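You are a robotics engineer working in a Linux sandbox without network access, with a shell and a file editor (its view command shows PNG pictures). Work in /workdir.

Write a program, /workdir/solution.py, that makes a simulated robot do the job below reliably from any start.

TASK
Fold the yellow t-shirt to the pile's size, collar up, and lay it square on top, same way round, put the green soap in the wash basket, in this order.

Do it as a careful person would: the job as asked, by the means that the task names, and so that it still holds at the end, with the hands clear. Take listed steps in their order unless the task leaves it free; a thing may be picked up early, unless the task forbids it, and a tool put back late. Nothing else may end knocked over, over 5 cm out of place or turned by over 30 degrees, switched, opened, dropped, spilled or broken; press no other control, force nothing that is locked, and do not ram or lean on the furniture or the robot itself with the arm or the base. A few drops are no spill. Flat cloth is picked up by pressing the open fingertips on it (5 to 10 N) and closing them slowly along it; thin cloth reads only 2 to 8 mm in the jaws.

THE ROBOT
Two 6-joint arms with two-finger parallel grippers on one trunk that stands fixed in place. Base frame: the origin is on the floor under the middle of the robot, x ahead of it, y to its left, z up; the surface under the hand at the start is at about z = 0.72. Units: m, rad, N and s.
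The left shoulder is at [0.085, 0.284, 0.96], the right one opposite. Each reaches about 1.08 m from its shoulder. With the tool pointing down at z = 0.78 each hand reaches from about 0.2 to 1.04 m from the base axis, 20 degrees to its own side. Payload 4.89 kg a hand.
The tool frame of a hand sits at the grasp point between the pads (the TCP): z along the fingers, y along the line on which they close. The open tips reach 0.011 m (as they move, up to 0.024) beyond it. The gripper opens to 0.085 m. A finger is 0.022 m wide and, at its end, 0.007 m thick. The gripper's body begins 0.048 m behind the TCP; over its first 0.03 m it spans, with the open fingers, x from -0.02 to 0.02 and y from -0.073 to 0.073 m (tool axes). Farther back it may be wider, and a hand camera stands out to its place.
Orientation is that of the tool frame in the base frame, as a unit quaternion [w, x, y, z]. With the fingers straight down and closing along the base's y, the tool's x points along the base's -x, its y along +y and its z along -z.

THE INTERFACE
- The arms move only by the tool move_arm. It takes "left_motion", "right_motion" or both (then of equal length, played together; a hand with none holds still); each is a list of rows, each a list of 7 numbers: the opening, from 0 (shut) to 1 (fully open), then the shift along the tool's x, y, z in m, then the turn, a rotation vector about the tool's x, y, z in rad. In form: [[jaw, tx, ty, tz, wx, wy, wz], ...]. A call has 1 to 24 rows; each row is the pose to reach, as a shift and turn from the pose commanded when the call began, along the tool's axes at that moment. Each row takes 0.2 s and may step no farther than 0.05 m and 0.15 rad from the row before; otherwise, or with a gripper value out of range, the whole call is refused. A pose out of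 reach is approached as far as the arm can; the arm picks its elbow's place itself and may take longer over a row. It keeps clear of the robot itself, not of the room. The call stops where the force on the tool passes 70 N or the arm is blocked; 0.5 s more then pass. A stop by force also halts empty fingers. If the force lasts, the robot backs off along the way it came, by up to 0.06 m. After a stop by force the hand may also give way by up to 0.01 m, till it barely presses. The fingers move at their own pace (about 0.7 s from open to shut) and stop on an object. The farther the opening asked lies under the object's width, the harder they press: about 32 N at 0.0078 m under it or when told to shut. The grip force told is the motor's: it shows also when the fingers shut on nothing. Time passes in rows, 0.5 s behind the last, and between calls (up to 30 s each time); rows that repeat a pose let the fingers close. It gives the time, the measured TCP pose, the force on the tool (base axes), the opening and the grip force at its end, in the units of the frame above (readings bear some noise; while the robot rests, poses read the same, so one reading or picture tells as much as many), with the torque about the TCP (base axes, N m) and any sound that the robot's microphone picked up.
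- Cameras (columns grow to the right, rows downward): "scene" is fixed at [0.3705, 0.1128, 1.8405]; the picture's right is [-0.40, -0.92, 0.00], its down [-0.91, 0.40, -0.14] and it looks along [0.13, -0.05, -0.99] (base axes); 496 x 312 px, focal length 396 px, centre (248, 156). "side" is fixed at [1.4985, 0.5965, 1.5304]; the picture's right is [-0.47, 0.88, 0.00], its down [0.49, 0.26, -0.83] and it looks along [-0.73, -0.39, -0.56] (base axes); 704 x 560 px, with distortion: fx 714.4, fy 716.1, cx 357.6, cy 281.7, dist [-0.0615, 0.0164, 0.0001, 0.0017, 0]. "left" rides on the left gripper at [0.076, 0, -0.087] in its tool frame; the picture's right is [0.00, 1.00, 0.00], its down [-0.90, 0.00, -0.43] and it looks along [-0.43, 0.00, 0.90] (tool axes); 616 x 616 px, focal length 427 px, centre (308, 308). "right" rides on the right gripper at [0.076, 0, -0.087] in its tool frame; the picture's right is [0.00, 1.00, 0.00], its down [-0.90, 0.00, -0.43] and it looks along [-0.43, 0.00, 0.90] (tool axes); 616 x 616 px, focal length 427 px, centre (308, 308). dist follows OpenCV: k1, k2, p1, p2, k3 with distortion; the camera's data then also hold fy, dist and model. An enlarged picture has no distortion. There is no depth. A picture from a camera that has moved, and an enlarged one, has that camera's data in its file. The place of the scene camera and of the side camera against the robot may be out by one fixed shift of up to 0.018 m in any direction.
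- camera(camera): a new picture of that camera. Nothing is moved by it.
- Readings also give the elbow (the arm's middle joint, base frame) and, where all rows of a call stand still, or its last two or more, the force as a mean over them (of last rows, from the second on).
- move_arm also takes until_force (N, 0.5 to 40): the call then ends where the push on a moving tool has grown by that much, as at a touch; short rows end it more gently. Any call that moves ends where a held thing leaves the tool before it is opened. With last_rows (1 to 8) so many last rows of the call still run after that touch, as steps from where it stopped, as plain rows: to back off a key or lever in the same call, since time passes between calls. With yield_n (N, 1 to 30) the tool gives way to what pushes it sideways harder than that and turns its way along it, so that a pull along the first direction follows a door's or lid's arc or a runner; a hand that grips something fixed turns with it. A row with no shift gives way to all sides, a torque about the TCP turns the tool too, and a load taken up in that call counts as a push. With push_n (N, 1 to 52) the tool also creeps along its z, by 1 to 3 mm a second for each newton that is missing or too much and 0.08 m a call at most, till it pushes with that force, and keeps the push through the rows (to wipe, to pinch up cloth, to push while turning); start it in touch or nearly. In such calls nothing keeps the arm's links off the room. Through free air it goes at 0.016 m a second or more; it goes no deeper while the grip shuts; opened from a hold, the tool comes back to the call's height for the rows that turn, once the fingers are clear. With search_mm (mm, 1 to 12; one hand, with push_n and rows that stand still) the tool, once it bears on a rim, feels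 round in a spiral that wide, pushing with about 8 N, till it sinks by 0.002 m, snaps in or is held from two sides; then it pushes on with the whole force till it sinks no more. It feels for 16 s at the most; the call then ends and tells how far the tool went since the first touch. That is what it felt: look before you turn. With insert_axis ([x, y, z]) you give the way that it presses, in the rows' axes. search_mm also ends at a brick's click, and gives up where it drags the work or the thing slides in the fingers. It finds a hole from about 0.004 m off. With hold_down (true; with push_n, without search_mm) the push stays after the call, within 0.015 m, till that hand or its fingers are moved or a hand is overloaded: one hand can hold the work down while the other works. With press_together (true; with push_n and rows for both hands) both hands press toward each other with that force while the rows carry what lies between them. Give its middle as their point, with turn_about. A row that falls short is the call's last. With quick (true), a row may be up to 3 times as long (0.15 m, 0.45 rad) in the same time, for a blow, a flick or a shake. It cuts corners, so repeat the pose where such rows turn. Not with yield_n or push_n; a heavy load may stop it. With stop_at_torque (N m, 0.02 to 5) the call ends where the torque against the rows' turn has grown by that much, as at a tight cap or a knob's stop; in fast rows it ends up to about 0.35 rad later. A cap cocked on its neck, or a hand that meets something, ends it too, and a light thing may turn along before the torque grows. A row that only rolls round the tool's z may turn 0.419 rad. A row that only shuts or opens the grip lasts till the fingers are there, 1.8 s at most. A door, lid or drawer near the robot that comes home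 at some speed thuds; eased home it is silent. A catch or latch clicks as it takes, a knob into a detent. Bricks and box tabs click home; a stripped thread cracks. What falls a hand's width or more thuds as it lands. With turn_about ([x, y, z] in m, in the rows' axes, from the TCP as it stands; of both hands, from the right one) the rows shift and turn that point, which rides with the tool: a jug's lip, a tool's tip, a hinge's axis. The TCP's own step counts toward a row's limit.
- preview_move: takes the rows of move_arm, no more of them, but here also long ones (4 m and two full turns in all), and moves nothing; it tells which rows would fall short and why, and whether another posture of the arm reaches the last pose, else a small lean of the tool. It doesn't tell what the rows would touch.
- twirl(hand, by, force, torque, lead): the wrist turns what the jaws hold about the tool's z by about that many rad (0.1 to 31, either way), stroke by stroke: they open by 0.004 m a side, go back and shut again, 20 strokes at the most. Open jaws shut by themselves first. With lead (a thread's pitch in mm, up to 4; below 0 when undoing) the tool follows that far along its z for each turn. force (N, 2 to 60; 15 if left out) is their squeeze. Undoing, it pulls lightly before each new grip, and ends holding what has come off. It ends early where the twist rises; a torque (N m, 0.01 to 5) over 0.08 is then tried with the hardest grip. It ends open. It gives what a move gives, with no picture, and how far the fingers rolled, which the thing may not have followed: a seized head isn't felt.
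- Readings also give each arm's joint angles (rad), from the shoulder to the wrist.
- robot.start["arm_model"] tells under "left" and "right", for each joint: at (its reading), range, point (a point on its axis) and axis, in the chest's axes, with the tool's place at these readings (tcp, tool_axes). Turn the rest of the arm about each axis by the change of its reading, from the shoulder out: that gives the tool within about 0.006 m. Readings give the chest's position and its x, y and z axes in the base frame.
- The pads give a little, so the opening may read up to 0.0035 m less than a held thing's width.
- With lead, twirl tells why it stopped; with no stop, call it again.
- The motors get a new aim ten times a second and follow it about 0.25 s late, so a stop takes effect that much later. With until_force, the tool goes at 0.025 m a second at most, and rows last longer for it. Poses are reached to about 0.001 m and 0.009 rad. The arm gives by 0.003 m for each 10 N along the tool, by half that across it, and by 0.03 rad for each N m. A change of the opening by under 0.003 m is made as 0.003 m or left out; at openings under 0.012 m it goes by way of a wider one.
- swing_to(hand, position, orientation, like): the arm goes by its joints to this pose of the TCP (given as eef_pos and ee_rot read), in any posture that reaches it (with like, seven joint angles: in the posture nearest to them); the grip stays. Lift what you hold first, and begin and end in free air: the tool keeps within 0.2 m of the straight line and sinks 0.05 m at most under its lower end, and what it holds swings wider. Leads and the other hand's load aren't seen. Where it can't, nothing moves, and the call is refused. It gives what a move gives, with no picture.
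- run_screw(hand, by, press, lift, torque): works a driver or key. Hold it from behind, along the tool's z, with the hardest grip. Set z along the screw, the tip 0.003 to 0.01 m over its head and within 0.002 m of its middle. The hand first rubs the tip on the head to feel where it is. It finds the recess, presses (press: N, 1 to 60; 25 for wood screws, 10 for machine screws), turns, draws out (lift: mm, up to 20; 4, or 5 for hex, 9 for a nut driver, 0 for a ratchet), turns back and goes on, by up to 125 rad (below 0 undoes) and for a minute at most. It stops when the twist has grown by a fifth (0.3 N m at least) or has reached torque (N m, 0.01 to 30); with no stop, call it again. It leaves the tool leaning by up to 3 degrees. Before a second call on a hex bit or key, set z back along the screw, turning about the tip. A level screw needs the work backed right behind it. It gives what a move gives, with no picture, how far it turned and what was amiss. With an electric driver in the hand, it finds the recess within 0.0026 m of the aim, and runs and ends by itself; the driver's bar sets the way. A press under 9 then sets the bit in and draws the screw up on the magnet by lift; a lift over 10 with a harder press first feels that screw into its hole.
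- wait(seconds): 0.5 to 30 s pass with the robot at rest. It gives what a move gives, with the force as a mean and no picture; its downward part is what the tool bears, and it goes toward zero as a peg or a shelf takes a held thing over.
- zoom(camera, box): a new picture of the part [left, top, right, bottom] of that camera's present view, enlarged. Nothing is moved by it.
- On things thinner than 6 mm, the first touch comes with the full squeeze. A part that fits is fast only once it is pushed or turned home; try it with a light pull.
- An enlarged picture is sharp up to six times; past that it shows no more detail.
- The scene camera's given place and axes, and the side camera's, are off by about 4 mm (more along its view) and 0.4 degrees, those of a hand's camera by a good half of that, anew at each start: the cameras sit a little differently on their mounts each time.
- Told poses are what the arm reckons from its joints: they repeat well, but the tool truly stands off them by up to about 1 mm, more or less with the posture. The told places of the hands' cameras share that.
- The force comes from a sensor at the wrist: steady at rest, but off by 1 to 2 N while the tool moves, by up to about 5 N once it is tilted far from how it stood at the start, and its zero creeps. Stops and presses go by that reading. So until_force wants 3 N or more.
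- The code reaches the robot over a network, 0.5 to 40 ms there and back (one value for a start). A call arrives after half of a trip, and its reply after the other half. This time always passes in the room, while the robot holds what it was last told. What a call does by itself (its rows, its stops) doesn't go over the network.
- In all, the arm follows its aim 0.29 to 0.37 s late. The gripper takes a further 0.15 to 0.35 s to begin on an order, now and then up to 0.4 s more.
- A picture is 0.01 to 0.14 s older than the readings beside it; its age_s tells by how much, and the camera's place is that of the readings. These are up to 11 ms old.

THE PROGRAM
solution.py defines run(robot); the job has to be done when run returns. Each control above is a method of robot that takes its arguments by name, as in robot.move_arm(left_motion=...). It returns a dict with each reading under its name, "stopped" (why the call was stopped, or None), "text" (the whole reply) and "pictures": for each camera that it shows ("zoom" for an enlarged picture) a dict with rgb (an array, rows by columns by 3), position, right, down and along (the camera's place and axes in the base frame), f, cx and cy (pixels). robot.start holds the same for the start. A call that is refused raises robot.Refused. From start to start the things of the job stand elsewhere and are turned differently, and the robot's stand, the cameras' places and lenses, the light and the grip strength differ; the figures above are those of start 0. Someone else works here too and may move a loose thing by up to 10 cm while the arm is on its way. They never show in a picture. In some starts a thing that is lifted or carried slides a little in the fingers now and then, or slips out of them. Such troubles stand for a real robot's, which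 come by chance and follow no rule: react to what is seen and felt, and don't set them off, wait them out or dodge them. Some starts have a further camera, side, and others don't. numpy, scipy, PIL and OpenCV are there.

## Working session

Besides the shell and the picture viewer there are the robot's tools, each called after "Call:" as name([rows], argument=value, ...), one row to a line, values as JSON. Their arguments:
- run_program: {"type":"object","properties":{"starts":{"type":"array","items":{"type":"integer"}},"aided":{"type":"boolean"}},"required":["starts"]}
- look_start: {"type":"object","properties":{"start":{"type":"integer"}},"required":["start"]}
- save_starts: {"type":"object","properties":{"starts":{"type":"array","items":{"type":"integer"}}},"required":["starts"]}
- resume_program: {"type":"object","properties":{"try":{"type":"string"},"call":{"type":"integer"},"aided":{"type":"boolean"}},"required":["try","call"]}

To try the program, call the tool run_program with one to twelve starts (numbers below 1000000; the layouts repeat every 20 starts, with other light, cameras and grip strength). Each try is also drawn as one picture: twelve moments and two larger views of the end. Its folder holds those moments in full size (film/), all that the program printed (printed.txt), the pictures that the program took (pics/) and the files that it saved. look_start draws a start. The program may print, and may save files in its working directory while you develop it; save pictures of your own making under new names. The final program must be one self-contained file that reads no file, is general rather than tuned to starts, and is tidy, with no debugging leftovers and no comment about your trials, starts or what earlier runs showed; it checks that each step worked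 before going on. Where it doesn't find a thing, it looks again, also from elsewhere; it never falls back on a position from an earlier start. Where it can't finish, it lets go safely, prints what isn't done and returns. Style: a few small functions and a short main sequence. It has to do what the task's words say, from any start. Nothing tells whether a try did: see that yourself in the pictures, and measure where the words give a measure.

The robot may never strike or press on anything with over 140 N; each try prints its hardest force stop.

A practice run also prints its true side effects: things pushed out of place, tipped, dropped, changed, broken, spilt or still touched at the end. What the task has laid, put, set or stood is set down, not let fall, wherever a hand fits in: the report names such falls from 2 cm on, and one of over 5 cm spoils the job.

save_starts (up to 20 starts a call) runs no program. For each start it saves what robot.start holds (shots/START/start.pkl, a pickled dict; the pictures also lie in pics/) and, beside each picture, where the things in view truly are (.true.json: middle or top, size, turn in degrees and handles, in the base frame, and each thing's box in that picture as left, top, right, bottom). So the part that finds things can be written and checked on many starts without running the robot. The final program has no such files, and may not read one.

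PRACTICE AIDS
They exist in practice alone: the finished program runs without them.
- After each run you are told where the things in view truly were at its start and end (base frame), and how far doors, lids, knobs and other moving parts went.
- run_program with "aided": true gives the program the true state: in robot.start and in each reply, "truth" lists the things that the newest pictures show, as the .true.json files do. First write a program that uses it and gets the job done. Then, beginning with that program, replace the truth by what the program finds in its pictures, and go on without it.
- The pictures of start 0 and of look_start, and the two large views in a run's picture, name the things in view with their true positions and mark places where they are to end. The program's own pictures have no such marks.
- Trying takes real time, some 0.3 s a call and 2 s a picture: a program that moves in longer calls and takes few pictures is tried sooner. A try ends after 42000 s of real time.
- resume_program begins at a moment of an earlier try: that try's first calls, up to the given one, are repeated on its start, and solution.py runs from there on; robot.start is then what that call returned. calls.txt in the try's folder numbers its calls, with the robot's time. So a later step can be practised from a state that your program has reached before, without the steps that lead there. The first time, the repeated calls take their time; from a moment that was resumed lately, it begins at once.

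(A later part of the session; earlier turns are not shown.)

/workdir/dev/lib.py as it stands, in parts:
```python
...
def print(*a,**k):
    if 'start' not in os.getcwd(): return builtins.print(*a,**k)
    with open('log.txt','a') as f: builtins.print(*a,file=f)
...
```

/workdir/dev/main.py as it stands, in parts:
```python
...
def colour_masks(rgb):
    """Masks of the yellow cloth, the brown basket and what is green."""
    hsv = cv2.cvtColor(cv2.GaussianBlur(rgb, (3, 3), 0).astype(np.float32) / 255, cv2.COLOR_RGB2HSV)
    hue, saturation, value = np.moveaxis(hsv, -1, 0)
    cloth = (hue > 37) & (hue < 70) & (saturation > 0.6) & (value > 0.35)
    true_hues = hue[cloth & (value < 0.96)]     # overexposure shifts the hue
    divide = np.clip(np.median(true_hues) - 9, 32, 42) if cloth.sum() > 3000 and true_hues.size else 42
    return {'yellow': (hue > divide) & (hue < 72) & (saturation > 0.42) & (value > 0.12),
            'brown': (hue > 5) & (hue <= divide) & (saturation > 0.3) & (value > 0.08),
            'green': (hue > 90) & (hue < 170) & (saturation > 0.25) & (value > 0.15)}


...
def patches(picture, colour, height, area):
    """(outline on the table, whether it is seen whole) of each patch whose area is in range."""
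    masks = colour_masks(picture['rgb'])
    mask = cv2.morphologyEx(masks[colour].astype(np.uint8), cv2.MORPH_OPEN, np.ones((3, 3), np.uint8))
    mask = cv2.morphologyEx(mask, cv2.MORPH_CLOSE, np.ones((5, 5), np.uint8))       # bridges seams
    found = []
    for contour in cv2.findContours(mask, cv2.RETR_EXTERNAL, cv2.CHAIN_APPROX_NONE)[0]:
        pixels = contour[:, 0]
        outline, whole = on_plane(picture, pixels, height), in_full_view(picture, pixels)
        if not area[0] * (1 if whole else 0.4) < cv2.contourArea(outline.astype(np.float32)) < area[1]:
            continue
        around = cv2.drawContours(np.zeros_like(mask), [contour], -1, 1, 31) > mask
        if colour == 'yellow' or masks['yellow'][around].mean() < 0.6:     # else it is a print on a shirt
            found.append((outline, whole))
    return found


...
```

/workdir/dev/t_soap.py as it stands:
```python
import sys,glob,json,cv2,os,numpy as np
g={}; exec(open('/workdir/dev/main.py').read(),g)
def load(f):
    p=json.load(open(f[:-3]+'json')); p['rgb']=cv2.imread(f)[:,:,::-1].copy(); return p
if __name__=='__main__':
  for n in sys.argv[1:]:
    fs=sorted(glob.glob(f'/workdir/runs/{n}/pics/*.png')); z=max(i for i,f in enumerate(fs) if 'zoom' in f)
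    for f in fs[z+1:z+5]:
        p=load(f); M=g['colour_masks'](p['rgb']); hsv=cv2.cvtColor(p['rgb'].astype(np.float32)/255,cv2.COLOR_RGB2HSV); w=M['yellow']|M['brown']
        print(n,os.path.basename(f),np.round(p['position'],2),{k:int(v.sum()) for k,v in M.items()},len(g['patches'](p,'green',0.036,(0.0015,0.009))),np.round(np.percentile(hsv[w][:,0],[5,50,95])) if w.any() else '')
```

View /workdir/dev/v.png

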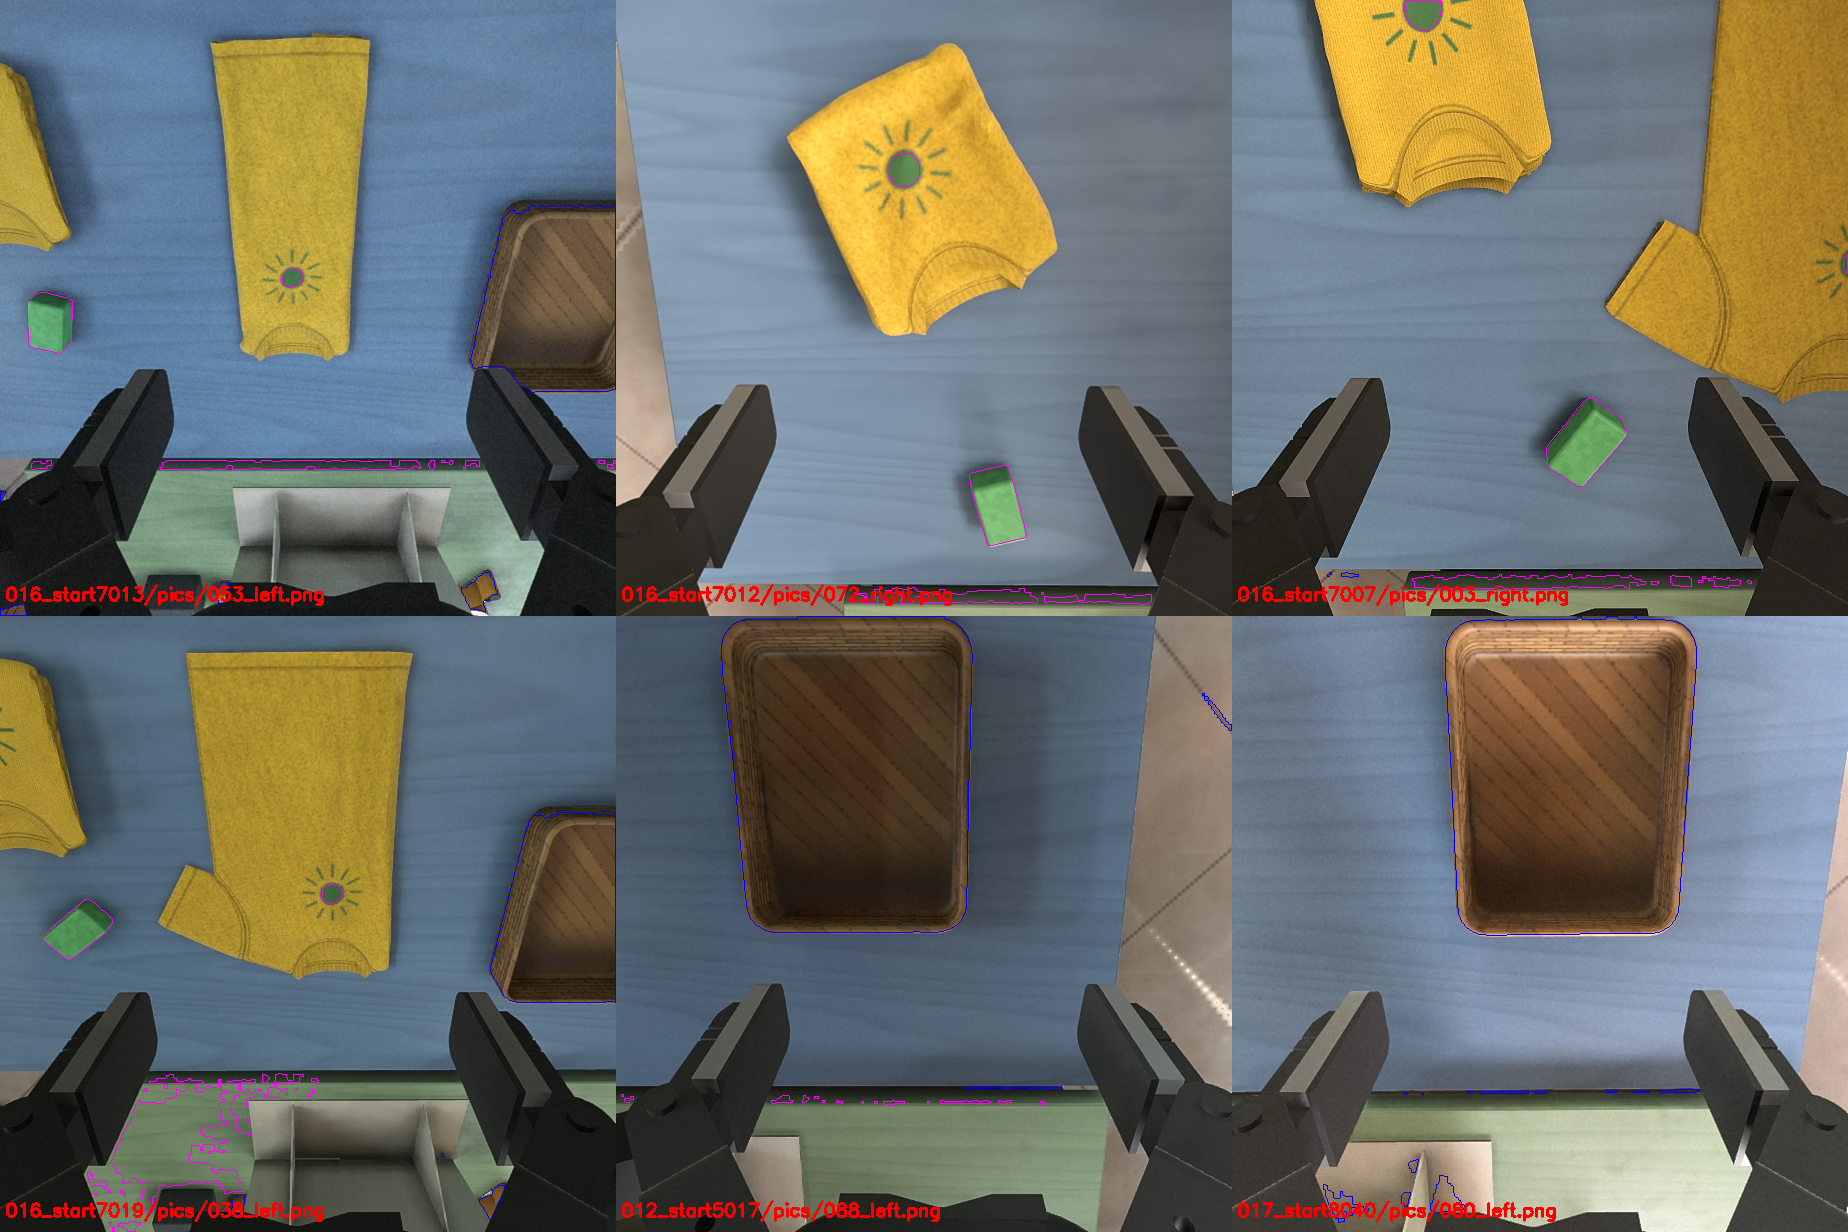

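```bash
cd /workdir; cat > dev/t_g2.py <<'E'
import sys; sys.path.insert(0,'/workdir/dev')
import cv2,glob,numpy as np
from t_soap import load,g
R=[]
for d in sorted(glob.glob('/workdir/runs/01[2367]_start*')+glob.glob('/workdir/runs/00[89]_start*')):
    for f in sorted(glob.glob(d+'/pics/*t.png')):
        if '000_' in f: continue
        p=load(f); M=g['colour_masks'](p['rgb'])
        hsv=cv2.cvtColor(cv2.GaussianBlur(p['rgb'],(3,3),0).astype(np.float32)/255,cv2.COLOR_RGB2HSV)
        m=cv2.morphologyEx(M['green'].astype(np.uint8),cv2.MORPH_OPEN,np.ones((3,3),np.uint8)); m=cv2.morphologyEx(m,cv2.MORPH_CLOSE,np.ones((5,5),np.uint8))
        for c in cv2.findContours(m,cv2.RETR_EXTERNAL,cv2.CHAIN_APPROX_NONE)[0]:
            px=c[:,0]; o=g['on_plane'](p,px,0.036); w=g['in_full_view'](p,px); a=cv2.contourArea(o.astype('f4'))
            if not 0.0015*(1 if w else .4)<a<0.012: continue
            ar=cv2.drawContours(np.zeros_like(m),[c],-1,1,31)>m
            if M['yellow'][ar].mean()>=0.6: continue
            ins=cv2.drawContours(np.zeros_like(m),[c],-1,1,-1)>0
            sol=cv2.contourArea(c)/cv2.contourArea(cv2.convexHull(c))
            R.append((f[14:],*g['middle'](o),w,a,sol,np.median(hsv[ins][:,1]),np.percentile(hsv[ins][:,1],75),p['position'][2]-0.72,np.median(hsv[ins][:,2])))
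import pickle; pickle.dump(R,open('/tmp/g2.pk','wb'))
A=np.array([r[1:] for r in R],float)
for name,s in (('near',A[:,0]<0.86),('far',A[:,0]>=0.86)):
    for wn,w in(('whole',1),('cut',0)):
        B=A[s&(A[:,2]==w)]
        if len(B): print(name,wn,len(B),'sol',np.round(np.percentile(B[:,4],[0,1,5,50,95,99,100]),2),'sat',np.round(np.percentile(B[:,5],[0,1,5,50,95,99,100]),2))
for r in R:
    if r[1]<0.86 and (r[6]<0.36 or (r[3] and r[5]<0.9)): print(r[0],np.round(r[1:],3))
print()
for r in R:
    if r[1]>=0.86 and (r[6]>0.32 or r[8]<0.36): print(r[0],np.round(r[1:],3))
E
python dev/t_g2.py | head -90
```

```text
near whole 888 sol [0.82 0.97 0.98 0.98 0.99 0.99 1.  ] sat [0.34 0.36 0.38 0.42 0.46 0.48 0.5 ]
near cut 234 sol [0.55 0.62 0.74 0.97 0.99 0.99 0.99] sat [0.33 0.35 0.37 0.42 0.45 0.48 0.48]
far whole 73 sol [0.33 0.36 0.45 0.82 0.99 0.99 0.99] sat [0.25 0.25 0.26 0.27 0.41 0.42 0.43]
far cut 215 sol [0.34 0.36 0.43 0.72 0.95 0.98 0.99] sat [0.25 0.25 0.26 0.27 0.3  0.42 0.42]
008_start178/pics/092_right.png [ 0.755 -0.32   1.     0.004  0.993  0.344  0.371  0.161  0.612]
009_start2010/pics/099_right.png [ 0.729 -0.398  1.     0.004  0.992  0.345  0.375  0.162  0.682]
009_start2011/pics/014_left.png [ 0.684 -0.376  1.     0.006  0.975  0.351  0.422  0.557  0.863]
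009_start2011/pics/032_left.png [ 0.686 -0.375  1.     0.005  0.98   0.356  0.411  0.556  0.824]
009_start2011/pics/051_left.png [ 0.687 -0.372  0.     0.005  0.975  0.349  0.413  0.556  0.831]
009_start2015/pics/116_left.png [ 0.703 -0.052  1.     0.004  0.818  0.346  0.422  0.161  0.596]
012_start5027/pics/021_left.png [ 0.667 -0.322  1.     0.002  0.834  0.456  0.479  0.557  0.451]
013_start6002/pics/014_left.png [ 0.733 -0.353  0.     0.005  0.974  0.348  0.397  0.556  0.765]
013_start6002/pics/029_left.png [ 0.734 -0.354  1.     0.005  0.975  0.354  0.399  0.556  0.741]
013_start6002/pics/044_left.png [ 0.734 -0.353  1.     0.006  0.976  0.345  0.407  0.555  0.749]
013_start6006/pics/098_right.png [ 0.808 -0.522  1.     0.004  0.992  0.359  0.385  0.162  0.678]
013_start6018/pics/082_right.png [ 0.755 -0.322  1.     0.004  0.992  0.347  0.382  0.161  0.682]
016_start7012/pics/003_right.png [ 0.85  -0.275  0.     0.005  0.974  0.348  0.412  0.448  0.737]
016_start7036/pics/014_left.png [ 0.692 -0.316  0.     0.006  0.979  0.357  0.434  0.556  0.792]
016_start7036/pics/046_left.png [ 0.696 -0.314  1.     0.006  0.981  0.355  0.459  0.555  0.757]
017_start8011/pics/047_left.png [ 0.685 -0.374  0.     0.005  0.974  0.359  0.385  0.556  0.796]
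017_start8014/pics/090_right.png [ 0.737 -0.193  0.     0.005  0.986  0.33   0.408  0.307  0.859]
017_start8027/pics/017_left.png [ 0.694 -0.334  1.     0.005  0.975  0.351  0.377  0.556  0.816]
017_start8027/pics/053_left.png [ 0.661 -0.333  0.     0.001  0.624  0.344  0.439  0.556  0.384]
017_start8040/pics/003_right.png [ 0.653 -0.29   0.     0.005  0.98   0.354  0.368  0.448  0.8  ]

008_start1021/pics/098_right.png [ 0.937 -0.351  0.     0.002  0.727  0.265  0.274  0.307  0.271]
008_start1021/pics/102_right.png [ 0.928 -0.202  0.     0.001  0.734  0.264  0.271  0.305  0.278]
008_start1021/pics/102_right.png [ 0.927 -0.382  0.     0.004  0.784  0.265  0.274  0.305  0.278]
008_start1022/pics/093_right.png [ 0.991 -0.358  0.     0.006  0.893  0.281  0.293  0.307  0.29 ]
008_start1022/pics/109_left.png [ 0.979 -0.007  0.     0.005  0.685  0.267  0.279  0.306  0.235]
008_start1026/pics/103_right.png [ 1.036 -0.393  0.     0.003  0.715  0.268  0.276  0.307  0.231]
008_start1026/pics/106_right.png [ 1.04  -0.46   0.     0.002  0.683  0.267  0.274  0.306  0.243]
008_start1026/pics/116_right.png [ 1.04  -0.465  0.     0.002  0.727  0.266  0.271  0.307  0.247]
008_start1026/pics/119_right.png [ 1.039e+00 -4.920e-01  0.000e+00  1.000e-03  7.550e-01  2.610e-01
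  2.670e-01  3.060e-01  2.710e-01]
008_start1029/pics/003_right.png [ 0.873 -0.321  0.     0.006  0.974  0.338  0.426  0.448  0.588]
008_start1029/pics/006_right.png [ 0.88  -0.32   1.     0.005  0.979  0.373  0.41   0.449  0.62 ]
008_start1029/pics/014_right.png [ 0.88  -0.32   1.     0.005  0.977  0.373  0.408  0.447  0.616]
008_start1029/pics/021_left.png [ 0.862 -0.312  0.     0.004  0.956  0.412  0.441  0.556  0.576]
008_start1029/pics/039_left.png [ 0.865 -0.313  0.     0.004  0.945  0.41   0.438  0.554  0.62 ]
008_start1029/pics/057_left.png [ 0.866 -0.312  0.     0.005  0.946  0.408  0.437  0.556  0.624]
008_start1029/pics/060_right.png [ 0.879 -0.32   1.     0.005  0.976  0.375  0.411  0.447  0.596]
008_start1029/pics/089_right.png [ 0.88  -0.319  1.     0.005  0.979  0.377  0.411  0.474  0.592]
008_start1029/pics/100_right.png [ 0.885 -0.32   1.     0.005  0.979  0.38   0.396  0.308  0.631]
008_start1029/pics/104_right.png [ 0.889 -0.32   1.     0.004  0.985  0.386  0.4    0.307  0.655]
008_start1029/pics/106_right.png [ 0.886 -0.32   1.     0.004  0.99   0.383  0.406  0.16   0.565]
009_start2000/pics/101_right.png [ 1.016e+00 -4.260e-01  0.000e+00  1.000e-03  6.500e-01  2.530e-01
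  2.570e-01  3.050e-01  5.800e-01]
009_start2003/pics/091_right.png [ 0.986 -0.345  0.     0.005  0.897  0.281  0.292  0.305  0.243]
009_start2012/pics/094_right.png [ 0.862 -0.27   1.     0.004  0.984  0.429  0.441  0.306  0.651]
009_start2018/pics/123_right.png [ 0.987 -0.382  0.     0.001  0.632  0.259  0.264  0.306  0.318]
012_start5012/pics/083_right.png [ 0.861 -0.273  1.     0.004  0.984  0.406  0.419  0.306  0.663]
012_start5012/pics/087_right.png [ 0.919 -0.28   1.     0.005  0.975  0.411  0.432  0.162  0.694]
012_start5012/pics/096_right.png [ 0.925 -0.281  1.     0.004  0.984  0.41   0.423  0.308  0.698]
012_start5012/pics/101_right.png [ 0.926 -0.281  1.     0.004  0.984  0.409  0.422  0.306  0.678]
012_start5012/pics/105_right.png [ 0.925 -0.281  1.     0.004  0.99   0.42   0.433  0.161  0.569]
012_start5013/pics/093_right.png [ 1.035e+00 -4.870e-01  0.000e+00  1.000e-03  7.870e-01  2.640e-01
  2.700e-01  3.070e-01  2.470e-01]
012_start5014/pics/090_right.png [ 0.94  -0.321  0.     0.002  0.824  0.269  0.278  0.305  0.2  ]
012_start5014/pics/093_right.png [ 0.938 -0.196  0.     0.002  0.536  0.266  0.275  0.308  0.235]
012_start5014/pics/112_left.png [0.935 0.185 0.    0.001 0.59  0.27  0.281 0.305 0.231]
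012_start5021/pics/090_right.png [ 1.032 -0.44   0.     0.003  0.546  0.286  0.289  0.306  0.482]
012_start5021/pics/090_right.png [ 0.946 -0.354  0.     0.003  0.658  0.264  0.272  0.306  0.224]
012_start5021/pics/094_right.png [ 0.946 -0.332  0.     0.005  0.474  0.264  0.273  0.306  0.239]
012_start5021/pics/113_left.png [ 0.986 -0.127  0.     0.001  0.491  0.254  0.258  0.308  0.478]
012_start5029/pics/006_right.png [ 0.869 -0.319  1.     0.005  0.98   0.409  0.429  0.448  0.808]
012_start5029/pics/013_right.png [ 0.869 -0.32   1.     0.005  0.979  0.41   0.43   0.449  0.765]
012_start5029/pics/020_left.png [ 0.868 -0.321  0.     0.004  0.977  0.416  0.462  0.556  0.745]
012_start5029/pics/037_left.png [ 0.869 -0.32   0.     0.004  0.962  0.416  0.462  0.556  0.722]
012_start5029/pics/053_left.png [ 0.882 -0.313  0.     0.006  0.963  0.418  0.455  0.556  0.796]
012_start5029/pics/056_right.png [ 0.87  -0.318  1.     0.005  0.979  0.407  0.427  0.448  0.847]
012_start5029/pics/080_right.png [ 0.87  -0.319  1.     0.005  0.979  0.409  0.428  0.476  0.78 ]
012_start5029/pics/090_right.png [ 0.878 -0.321  1.     0.004  0.985  0.398  0.413  0.306  0.855]
012_start5029/pics/094_right.png [ 0.884 -0.319  1.     0.004  0.985  0.4    0.415  0.306  0.827]
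013_start6006/pics/091_right.png [ 1.037 -0.343  0.     0.004  0.663  0.263  0.271  0.306  0.271]
013_start6006/pics/094_right.png [ 1.04e+00 -4.20e-01  0.00e+00  1.00e-03  5.78e-01  2.56e-01  2.62e-01
  3.07e-01  3.10e-01]
013_start6008/pics/092_right.png [ 0.985 -0.447  0.     0.011  0.805  0.257  0.259  0.308  0.561]
013_start6011/pics/085_right.png [ 1.031e+00 -2.160e-01  0.000e+00  1.000e-03  8.080e-01  2.730e-01
  2.810e-01  3.060e-01  2.080e-01]
013_start6011/pics/085_right.png [ 1.031e+00 -4.280e-01  0.000e+00  1.000e-03  5.140e-01  2.640e-01
  2.710e-01  3.060e-01  2.160e-01]
013_start6014/pics/090_right.png [ 1.02  -0.38   1.     0.002  0.704  0.266  0.27   0.306  0.569]
013_start6014/pics/090_right.png [ 0.966 -0.32   0.     0.002  0.365  0.264  0.269  0.306  0.545]
013_start6014/pics/093_right.png [ 1.027e+00 -5.600e-02  0.000e+00  1.000e-03  7.230e-01  2.620e-01
  2.670e-01  3.070e-01  5.570e-01]
013_start6014/pics/093_right.png [ 0.984 -0.285  0.     0.003  0.396  0.262  0.268  0.307  0.569]
013_start6014/pics/111_left.png [0.966 0.149 0.    0.002 0.6   0.258 0.262 0.307 0.514]
013_start6018/pics/097_left.png [0.979 0.102 0.    0.002 0.654 0.273 0.284 0.306 0.286]
013_start6018/pics/115_left.png [0.98  0.119 1.    0.002 0.798 0.273 0.282 0.305 0.271]
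```

```bash
cd /workdir; cp dev/main.py dev/main_pre018.py; python - <<'E'
s=open('dev/main.py').read()
s=s.replace('''    """Masks of the yellow cloth, the brown basket and what is green."""''','''    """Masks of the yellow cloth, the brown basket, what is green and what has a strong colour."""''')
s=s.replace('''            'green': (hue > 90) & (hue < 170) & (saturation > 0.25) & (value > 0.15)}''','''            'green': (hue > 90) & (hue < 170) & (saturation > 0.25) & (value > 0.15),
            'vivid': saturation > 0.32}''')
old='''        around = cv2.drawContours(np.zeros_like(mask), [contour], -1, 1, 31) > mask
        if colour == 'yellow' or masks['yellow'][around].mean() < 0.6:     # else it is a print on a shirt
            found.append((outline, whole))
'''
new='''        inside = cv2.drawContours(np.zeros_like(mask), [contour], -1, 1, cv2.FILLED) > 0
        around = cv2.drawContours(np.zeros_like(mask), [contour], -1, 1, 31) > mask
        printed_on_shirt = colour != 'yellow' and masks['yellow'][around].mean() > 0.6
        if masks['vivid'][inside].mean() > 0.2 and not printed_on_shirt:
            found.append((outline, whole))
'''
assert old in s
s=s.replace(old,new)
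open('dev/main.py','w').write(s)
E
cat > dev/t_g3.py <<'E'
import sys; sys.path.insert(0,'/workdir/dev')
import cv2,glob,numpy as np
from t_soap import load,g
old={}; exec(open('/workdir/dev/main_pre018.py').read(),old)
S={'brown':[],'green':[]}; dropped={'brown':[],'green':[],'yellow':[]}; kept=[]
for d in sorted(glob.glob('/workdir/runs/01[2367]_start*')+glob.glob('/workdir/runs/00[89]_start*')):
    for f in sorted(glob.glob(d+'/pics/*t.png')):
        if '000_' in f: continue
        p=load(f); M=g['colour_masks'](p['rgb'])
        for c,h,a in(('brown',0.06,(0.035,0.1)),('green',0.036,(0.0015,0.012))):
            m=cv2.morphologyEx(M[c].astype(np.uint8),cv2.MORPH_OPEN,np.ones((3,3),np.uint8)); m=cv2.morphologyEx(m,cv2.MORPH_CLOSE,np.ones((5,5),np.uint8))
            for k in cv2.findContours(m,cv2.RETR_EXTERNAL,cv2.CHAIN_APPROX_NONE)[0]:
                px=k[:,0]; o=g['on_plane'](p,px,h); w=g['in_full_view'](p,px); ar=cv2.contourArea(o.astype('f4'))
                if not a[0]*(1 if w else .4)<ar<a[1]: continue
                if M['yellow'][cv2.drawContours(np.zeros_like(m),[k],-1,1,31)>m].mean()>0.6: continue
                S[c].append((*g['middle'](o),w,M['vivid'][cv2.drawContours(np.zeros_like(m),[k],-1,1,-1)>0].mean()))
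for c in S:
    A=np.array(S[c],float); print(c,len(A),np.histogram(A[:,3],np.r_[0,0.02,0.05,np.arange(0.1,1.01,0.1)])[0])
    lo=A[A[:,3]<0.5]; 
    if c=='brown': print(np.round(lo,2)[:30])
    else: print('low x range',lo[:,0].min(),lo[:,0].max(),'high x range',A[A[:,3]>=0.5][:,0].min(),A[A[:,3]>=0.5][:,0].max())
E
python dev/t_g3.py
```

```text
brown 651 [  0   0   0   0   0   0   0   0   0   0  14 637]
[]
green 1410 [ 232   12    3    3    0    0    0    0    2    2   21 1135]
low x range 0.8710353802694866 1.5387431710128419 high x range 0.5321992027546563 0.925662814518116
```

```bash
cd /workdir; cat > dev/t_g4.py <<'E'
import sys; sys.path.insert(0,'/workdir/dev')
import cv2,glob,numpy as np,json
from t_soap import load,g
old={}; exec(open('/workdir/dev/main_pre018.py').read(),old)
C={'as is':(1,1,1),'x1.2':(1.2,1.2,1.2),'x1.4':(1.4,1.4,1.4),'x0.55':(.55,.55,.55),'warm':(1.06,1,.92),'cold':(.94,1,1.08),'magenta':(1.04,.97,1.04)}
R={c:[0,0,0] for c in C}
for d in sorted(glob.glob('/workdir/runs/01[2367]_start*')):
    for f in sorted(glob.glob(d+'/pics/*t.png')):
        z=json.load(open(f[:-3]+'json'))['position'][2]-0.72
        if '000_' in f or z>0.32: continue
        p=load(f); rgb=p['rgb']; ref=[o for o,w in g['patches'](p,'green',0.036,(0.0015,0.012)) if w]
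        if len(ref)!=1: continue
        ref=g['middle'](ref[0])
        for c,k in C.items():
            p['rgb']=np.clip(rgb*np.array(k),0,255).astype(np.uint8); R[c][0]+=1
            for i,v in ((1,old),(2,g)):
                R[c][i]+=any(np.linalg.norm(g['middle'](o)-ref)<0.005 for o,w in v['patches'](p,'green',0.036,(0.0015,0.012)))
print(R)
E
python dev/t_g4.py
```

```text
{'as is': [309, 309, 309], 'x1.2': [309, 309, 309], 'x1.4': [309, 306, 305], 'x0.55': [309, 309, 309], 'warm': [309, 308, 308], 'cold': [309, 307, 307], 'magenta': [309, 309, 309]}
```

```bash
cd /workdir; awk 'length>110' dev/main.py; SRC=dev/main.py python dev/fake2.py 0 2 7 11 14 17 2>&1 | grep -v w3 | tail -30; cp dev/main.py solution.py; cp dev/main.py dev/main_018.py
```

```text
layout 0
  t=133 calls 66 soap [0.59 0.43 0.74]
layout 2
  t=133 calls 64 soap [0.64 0.38 0.74]
layout 7
  t=135 calls 68 soap [0.54 0.33 0.74]
layout 11
  t=136 calls 66 soap [0.69 0.38 0.74]
layout 14
  t=136 calls 68 soap [0.59 0.48 0.74]
layout 17
  t=137 calls 68 soap [0.59 0.33 0.74]
```

Call:
run_program(starts=[9007,9011,9014,9016,9001,9003,9005,9008,9010,9013,9018,9020], aided=false)

```text
start 9007: the program ran to its end; ended at 188 s after 125 calls; force stops 0; side effects: none; picture: runs/018_start9007/film.png
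truly, at the start (base frame, m): yellow t-shirt middle [0.451, -0.07, 0.722], its own corners (two of the hem, then the upper outer ends) [[0.22, 0.097, 0.722], [0.22, -0.236, 0.722], [0.566, -0.322, 0.723], [0.566, 0.182, 0.723]], the middle of its top edge [0.654, -0.07, 0.722], 100% lying open; green soap middle [0.708, -0.349, 0.738], turned 144.0 degrees; wash basket top [0.54, 0.33, 0.726], turned -90.0 degrees; wash basket middle [0.54, 0.33, 0.75], turned -90.0 degrees
truly, at the end (base frame, m): yellow t-shirt middle [0.316, -0.495, 0.774], its own corners (two of the hem, then the upper outer ends) [[0.411, -0.454, 0.775], [0.424, -0.517, 0.769], [0.351, -0.439, 0.776], [0.374, -0.508, 0.768]], the middle of its top edge [0.426, -0.477, 0.769], 26% lying open; green soap middle [0.541, 0.33, 0.744], turned 143.0 degrees; wash basket top [0.54, 0.33, 0.726], turned -90.0 degrees; wash basket middle [0.54, 0.33, 0.75], turned -90.0 degrees; folded yellow t-shirt middle [0.331, -0.493, 0.751], turned -80.0 degrees; folded yellow t-shirt middle [0.344, -0.493, 0.73], turned -83.0 degrees

start 9011: the program ran to its end; ended at 185 s after 104 calls; force stops 0; side effects: none; picture: runs/018_start9011/film.png
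truly, at the start (base frame, m): yellow t-shirt middle [0.569, -0.014, 0.722], its own corners (two of the hem, then the upper outer ends) [[0.341, 0.156, 0.722], [0.335, -0.177, 0.722], [0.679, -0.268, 0.723], [0.688, 0.236, 0.723]], the middle of its top edge [0.772, -0.018, 0.722], 100% lying open; green soap middle [0.697, -0.388, 0.738], turned -60.0 degrees; wash basket top [0.69, 0.38, 0.726], turned -90.0 degrees; wash basket middle [0.69, 0.38, 0.75], turned -90.0 degrees; folded yellow t-shirt middle [0.485, -0.448, 0.751], turned -82.0 degrees; folded yellow t-shirt middle [0.499, -0.45, 0.73], turned -85.0 degrees
truly, at the end (base frame, m): yellow t-shirt middle [0.477, -0.45, 0.776], its own corners (two of the hem, then the upper outer ends) [[0.577, -0.401, 0.767], [0.582, -0.471, 0.768], [0.515, -0.39, 0.786], [0.513, -0.443, 0.778]], the middle of its top edge [0.588, -0.441, 0.763], 27% lying open; green soap middle [0.689, 0.38, 0.744], turned -60.0 degrees; wash basket top [0.69, 0.38, 0.726], turned -90.0 degrees; folded yellow t-shirt middle [0.485, -0.448, 0.751], turned -82.0 degrees; folded yellow t-shirt middle [0.499, -0.45, 0.73], turned -85.0 degrees; wash basket middle [0.69, 0.38, 0.75], turned -90.0 degrees

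start 9014: the program ran to its end; ended at 175 s after 107 calls; force stops 0; side effects: none; picture: runs/018_start9014/film.png
truly, at the start (base frame, m): yellow t-shirt middle [0.501, 0.08, 0.722], its own corners (two of the hem, then the upper outer ends) [[0.27, 0.247, 0.722], [0.27, -0.086, 0.722], [0.616, -0.172, 0.723], [0.616, 0.332, 0.723]], the middle of its top edge [0.704, 0.08, 0.722], 100% lying open; green soap middle [0.739, -0.18, 0.738], turned 24.0 degrees; wash basket top [0.59, 0.48, 0.726], turned -90.0 degrees; wash basket middle [0.59, 0.48, 0.75], turned -90.0 degrees; folded yellow t-shirt middle [0.513, -0.348, 0.751], turned -80.0 degrees; folded yellow t-shirt middle [0.526, -0.347, 0.73], turned -83.0 degrees
truly, at the end (base frame, m): yellow t-shirt middle [0.507, -0.342, 0.774], its own corners (two of the hem, then the upper outer ends) [[0.596, -0.296, 0.774], [0.614, -0.355, 0.769], [0.538, -0.28, 0.776], [0.547, -0.333, 0.779]], the middle of its top edge [0.619, -0.329, 0.766], 27% lying open; green soap middle [0.59, 0.478, 0.744], turned 23.0 degrees; wash basket top [0.59, 0.48, 0.726], turned -90.0 degrees; folded yellow t-shirt middle [0.513, -0.348, 0.751], turned -80.0 degrees; wash basket middle [0.59, 0.48, 0.75], turned -90.0 degrees; folded yellow t-shirt middle [0.526, -0.347, 0.73], turned -83.0 degrees

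start 9016: the program ran to its end; ended at 187 s after 107 calls; force stops 0; side effects: none; picture: runs/018_start9016/film.png
truly, at the start (base frame, m): yellow t-shirt middle [0.612, -0.011, 0.722], its own corners (two of the hem, then the upper outer ends) [[0.382, 0.158, 0.722], [0.379, -0.175, 0.722], [0.724, -0.265, 0.723], [0.729, 0.24, 0.723]], the middle of its top edge [0.815, -0.013, 0.722], 100% lying open; green soap middle [0.705, -0.328, 0.738], turned -149.0 degrees; wash basket top [0.69, 0.38, 0.726], turned -90.0 degrees; folded yellow t-shirt middle [0.497, -0.415, 0.751], turned -87.0 degrees; folded yellow t-shirt middle [0.509, -0.421, 0.73], turned -90.0 degrees; wash basket middle [0.69, 0.38, 0.75], turned -90.0 degrees
truly, at the end (base frame, m): yellow t-shirt middle [0.486, -0.421, 0.774], its own corners (two of the hem, then the upper outer ends) [[0.587, -0.38, 0.77], [0.596, -0.439, 0.773], [0.527, -0.364, 0.777], [0.536, -0.413, 0.767]], the middle of its top edge [0.597, -0.424, 0.773], 27% lying open; green soap middle [0.691, 0.38, 0.744], turned -150.0 degrees; wash basket top [0.69, 0.38, 0.726], turned -90.0 degrees; folded yellow t-shirt middle [0.497, -0.415, 0.751], turned -87.0 degrees; folded yellow t-shirt middle [0.509, -0.421, 0.73], turned -90.0 degrees; wash basket middle [0.69, 0.38, 0.75], turned -90.0 degrees

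start 9001: the program ran to its end; ended at 194 s after 127 calls; force stops 0; side effects: none; picture: runs/018_start9001/film.png
truly, at the start (base frame, m): yellow t-shirt middle [0.501, -0.02, 0.722], its own corners (two of the hem, then the upper outer ends) [[0.27, 0.147, 0.722], [0.27, -0.186, 0.722], [0.616, -0.272, 0.723], [0.616, 0.232, 0.723]], the middle of its top edge [0.704, -0.02, 0.722], 100% lying open; green soap middle [0.651, -0.326, 0.738], turned -21.0 degrees; wash basket top [0.59, 0.38, 0.726], turned -90.0 degrees; wash basket middle [0.59, 0.38, 0.75], turned -90.0 degrees; folded yellow t-shirt middle [0.396, -0.424, 0.751], turned -99.0 degrees; folded yellow t-shirt middle [0.404, -0.438, 0.73], turned -102.0 degrees
truly, at the end (base frame, m): yellow t-shirt middle [0.385, -0.426, 0.775], its own corners (two of the hem, then the upper outer ends) [[0.495, -0.402, 0.766], [0.472, -0.462, 0.771], [0.449, -0.381, 0.778], [0.431, -0.449, 0.77]], the middle of its top edge [0.493, -0.451, 0.764], 26% lying open; green soap middle [0.591, 0.386, 0.744], turned -21.0 degrees; wash basket top [0.59, 0.38, 0.726], turned -90.0 degrees; folded yellow t-shirt middle [0.395, -0.424, 0.751], turned -99.0 degrees; wash basket middle [0.59, 0.38, 0.75], turned -90.0 degrees; folded yellow t-shirt middle [0.404, -0.438, 0.73], turned -102.0 degrees

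start 9003: the program ran to its end; ended at 229 s after 136 calls; force stops 0; side effects: none; picture: runs/018_start9003/film.png
truly, at the start (base frame, m): yellow t-shirt middle [0.563, -0.014, 0.722], its own corners (two of the hem, then the upper outer ends) [[0.333, 0.154, 0.722], [0.33, -0.179, 0.722], [0.676, -0.267, 0.723], [0.68, 0.237, 0.723]], the middle of its top edge [0.766, -0.015, 0.722], 100% lying open; green soap middle [0.743, -0.336, 0.738], turned -96.0 degrees; wash basket top [0.64, 0.38, 0.726], turned -90.0 degrees; wash basket middle [0.64, 0.38, 0.75], turned -90.0 degrees; folded yellow t-shirt middle [0.498, -0.425, 0.751], turned -113.0 degrees; folded yellow t-shirt middle [0.503, -0.432, 0.73], turned -116.0 degrees
truly, at the end (base frame, m): yellow t-shirt middle [0.488, -0.422, 0.775], its own corners (two of the hem, then the upper outer ends) [[0.57, -0.456, 0.774], [0.56, -0.48, 0.775], [0.559, -0.382, 0.784], [0.52, -0.475, 0.773]], the middle of its top edge [0.586, -0.462, 0.764], 26% lying open; green soap middle [0.642, 0.381, 0.744], turned -96.0 degrees; wash basket top [0.64, 0.38, 0.726], turned -90.0 degrees; folded yellow t-shirt middle [0.498, -0.425, 0.751], turned -113.0 degrees; folded yellow t-shirt middle [0.503, -0.432, 0.73], turned -116.0 degrees; wash basket middle [0.64, 0.38, 0.75], turned -90.0 degrees

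start 9005: the program ran to its end; ended at 184 s after 112 calls; force stops 0; side effects: none; picture: runs/018_start9005/film.png
truly, at the start (base frame, m): yellow t-shirt middle [0.603, -0.056, 0.722], its own corners (two of the hem, then the upper outer ends) [[0.372, 0.111, 0.722], [0.371, -0.222, 0.722], [0.717, -0.309, 0.723], [0.718, 0.196, 0.723]], the middle of its top edge [0.806, -0.057, 0.722], 100% lying open; green soap middle [0.859, -0.45, 0.738], turned 48.0 degrees; wash basket top [0.69, 0.33, 0.726], turned -90.0 degrees; wash basket middle [0.69, 0.33, 0.75], turned -90.0 degrees; folded yellow t-shirt middle [0.514, -0.459, 0.751], turned -91.0 degrees; folded yellow t-shirt middle [0.525, -0.469, 0.73], turned -94.0 degrees
truly, at the end (base frame, m): yellow t-shirt middle [0.508, -0.462, 0.775], its own corners (two of the hem, then the upper outer ends) [[0.606, -0.431, 0.771], [0.607, -0.495, 0.766], [0.568, -0.442, 0.776], [0.54, -0.457, 0.783]], the middle of its top edge [0.619, -0.467, 0.763], 26% lying open; green soap middle [0.69, 0.331, 0.744], turned 48.0 degrees; wash basket top [0.69, 0.33, 0.726], turned -90.0 degrees; folded yellow t-shirt middle [0.514, -0.459, 0.751], turned -91.0 degrees; folded yellow t-shirt middle [0.525, -0.469, 0.73], turned -94.0 degrees; wash basket middle [0.69, 0.33, 0.75], turned -90.0 degrees

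start 9008: the program ran to its end; ended at 184 s after 108 calls; force stops 0; side effects: none; picture: runs/018_start9008/film.png
truly, at the start (base frame, m): yellow t-shirt middle [0.427, -0.014, 0.722], its own corners (two of the hem, then the upper outer ends) [[0.204, 0.163, 0.722], [0.188, -0.17, 0.722], [0.53, -0.272, 0.723], [0.554, 0.232, 0.723]], the middle of its top edge [0.63, -0.024, 0.722], 100% lying open; green soap middle [0.751, -0.361, 0.738], turned 90.0 degrees; wash basket top [0.54, 0.38, 0.726], turned -90.0 degrees; folded yellow t-shirt middle [0.432, -0.402, 0.751], turned -95.0 degrees; folded yellow t-shirt middle [0.442, -0.415, 0.73], turned -97.0 degrees; wash basket middle [0.54, 0.38, 0.75], turned -90.0 degrees
truly, at the end (base frame, m): yellow t-shirt middle [0.423, -0.398, 0.774], its own corners (two of the hem, then the upper outer ends) [[0.519, -0.369, 0.772], [0.515, -0.434, 0.771], [0.472, -0.347, 0.776], [0.487, -0.404, 0.767]], the middle of its top edge [0.535, -0.415, 0.763], 28% lying open; green soap middle [0.542, 0.381, 0.744], turned 90.0 degrees; wash basket top [0.54, 0.38, 0.726], turned -90.0 degrees; folded yellow t-shirt middle [0.432, -0.402, 0.751], turned -95.0 degrees; wash basket middle [0.54, 0.38, 0.75], turned -90.0 degrees; folded yellow t-shirt middle [0.442, -0.415, 0.73], turned -97.0 degrees

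start 9010: the program ran to its end; ended at 173 s after 105 calls; force stops 0; side effects: none; picture: runs/018_start9010/film.png
truly, at the start (base frame, m): yellow t-shirt middle [0.601, -0.02, 0.722], its own corners (two of the hem, then the upper outer ends) [[0.37, 0.147, 0.722], [0.37, -0.186, 0.722], [0.716, -0.272, 0.723], [0.716, 0.232, 0.723]], the middle of its top edge [0.804, -0.02, 0.722], 100% lying open; green soap middle [0.73, -0.393, 0.738], turned -100.0 degrees; wash basket top [0.69, 0.38, 0.726], turned -90.0 degrees; folded yellow t-shirt middle [0.492, -0.407, 0.751], turned -101.0 degrees; folded yellow t-shirt middle [0.5, -0.421, 0.73], turned -103.0 degrees; wash basket middle [0.69, 0.38, 0.75], turned -90.0 degrees
truly, at the end (base frame, m): yellow t-shirt middle [0.479, -0.397, 0.776], its own corners (two of the hem, then the upper outer ends) [[0.586, -0.324, 0.762], [0.55, -0.435, 0.775], [0.533, -0.369, 0.782], [0.529, -0.426, 0.771]], the middle of its top edge [0.588, -0.43, 0.763], 28% lying open; green soap middle [0.691, 0.38, 0.744], turned -100.0 degrees; wash basket top [0.69, 0.38, 0.726], turned -90.0 degrees; folded yellow t-shirt middle [0.492, -0.407, 0.751], turned -101.0 degrees; folded yellow t-shirt middle [0.5, -0.421, 0.73], turned -103.0 degrees; wash basket middle [0.69, 0.38, 0.75], turned -90.0 degrees

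start 9013: the program ran to its end; ended at 179 s after 110 calls; force stops 0; side effects: none; picture: runs/018_start9013/film.png
truly, at the start (base frame, m): yellow t-shirt middle [0.601, -0.07, 0.722], its own corners (two of the hem, then the upper outer ends) [[0.37, 0.097, 0.722], [0.37, -0.236, 0.722], [0.716, -0.322, 0.723], [0.716, 0.182, 0.723]], the middle of its top edge [0.804, -0.07, 0.722], 100% lying open; green soap middle [0.733, -0.42, 0.738], turned 163.0 degrees; wash basket top [0.69, 0.33, 0.726], turned -90.0 degrees; wash basket middle [0.69, 0.33, 0.75], turned -90.0 degrees; folded yellow t-shirt middle [0.505, -0.437, 0.751], turned -89.0 degrees; folded yellow t-shirt middle [0.516, -0.444, 0.73], turned -92.0 degrees
truly, at the end (base frame, m): yellow t-shirt middle [0.494, -0.435, 0.775], its own corners (two of the hem, then the upper outer ends) [[0.586, -0.422, 0.77], [0.593, -0.47, 0.767], [0.531, -0.368, 0.778], [0.528, -0.453, 0.782]], the middle of its top edge [0.608, -0.432, 0.763], 27% lying open; green soap middle [0.692, 0.329, 0.744], turned 163.0 degrees; wash basket top [0.69, 0.33, 0.726], turned -90.0 degrees; folded yellow t-shirt middle [0.505, -0.437, 0.751], turned -89.0 degrees; folded yellow t-shirt middle [0.516, -0.444, 0.73], turned -92.0 degrees; wash basket middle [0.69, 0.33, 0.75], turned -90.0 degrees

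start 9018: the program ran to its end; ended at 178 s after 97 calls; force stops 0; side effects: none; picture: runs/018_start9018/film.png
truly, at the start (base frame, m): yellow t-shirt middle [0.551, 0.03, 0.722], its own corners (two of the hem, then the upper outer ends) [[0.32, 0.197, 0.722], [0.32, -0.136, 0.722], [0.666, -0.222, 0.723], [0.666, 0.282, 0.723]], the middle of its top edge [0.754, 0.03, 0.722], 100% lying open; green soap middle [0.754, -0.318, 0.738], turned -105.0 degrees; wash basket top [0.64, 0.43, 0.726], turned -90.0 degrees; wash basket middle [0.64, 0.43, 0.75], turned -90.0 degrees; folded yellow t-shirt middle [0.448, -0.385, 0.751], turned -85.0 degrees; folded yellow t-shirt middle [0.461, -0.389, 0.73], turned -88.0 degrees
truly, at the end (base frame, m): yellow t-shirt middle [0.434, -0.386, 0.774], its own corners (two of the hem, then the upper outer ends) [[0.53, -0.349, 0.771], [0.539, -0.402, 0.77], [0.469, -0.346, 0.781], [0.455, -0.326, 0.785]], the middle of its top edge [0.548, -0.39, 0.768], 26% lying open; green soap middle [0.642, 0.431, 0.744], turned -106.0 degrees; wash basket top [0.64, 0.43, 0.726], turned -90.0 degrees; folded yellow t-shirt middle [0.448, -0.385, 0.751], turned -85.0 degrees; folded yellow t-shirt middle [0.461, -0.389, 0.73], turned -88.0 degrees; wash basket middle [0.64, 0.43, 0.75], turned -90.0 degrees

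start 9020: the program ran to its end; ended at 172 s after 108 calls; force stops 0; side effects: none; picture: runs/018_start9020/film.png
truly, at the start (base frame, m): yellow t-shirt middle [0.53, 0.043, 0.722], its own corners (two of the hem, then the upper outer ends) [[0.302, 0.213, 0.722], [0.296, -0.119, 0.722], [0.64, -0.211, 0.723], [0.649, 0.293, 0.723]], the middle of its top edge [0.733, 0.039, 0.722], 100% lying open; green soap middle [0.661, -0.288, 0.738], turned -152.0 degrees; wash basket top [0.59, 0.43, 0.726], turned -90.0 degrees; wash basket middle [0.59, 0.43, 0.75], turned -90.0 degrees; folded yellow t-shirt middle [0.391, -0.33, 0.751], turned -75.0 degrees; folded yellow t-shirt middle [0.405, -0.329, 0.73], turned -78.0 degrees
truly, at the end (base frame, m): yellow t-shirt middle [0.379, -0.325, 0.774], its own corners (two of the hem, then the upper outer ends) [[0.466, -0.266, 0.768], [0.484, -0.337, 0.768], [0.407, -0.261, 0.776], [0.433, -0.326, 0.771]], the middle of its top edge [0.489, -0.3, 0.763], 27% lying open; green soap middle [0.591, 0.427, 0.744], turned -151.0 degrees; wash basket top [0.59, 0.43, 0.726], turned -90.0 degrees; wash basket middle [0.59, 0.43, 0.75], turned -90.0 degrees; folded yellow t-shirt middle [0.391, -0.33, 0.751], turned -75.0 degrees; folded yellow t-shirt middle [0.405, -0.329, 0.73], turned -78.0 degrees
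```

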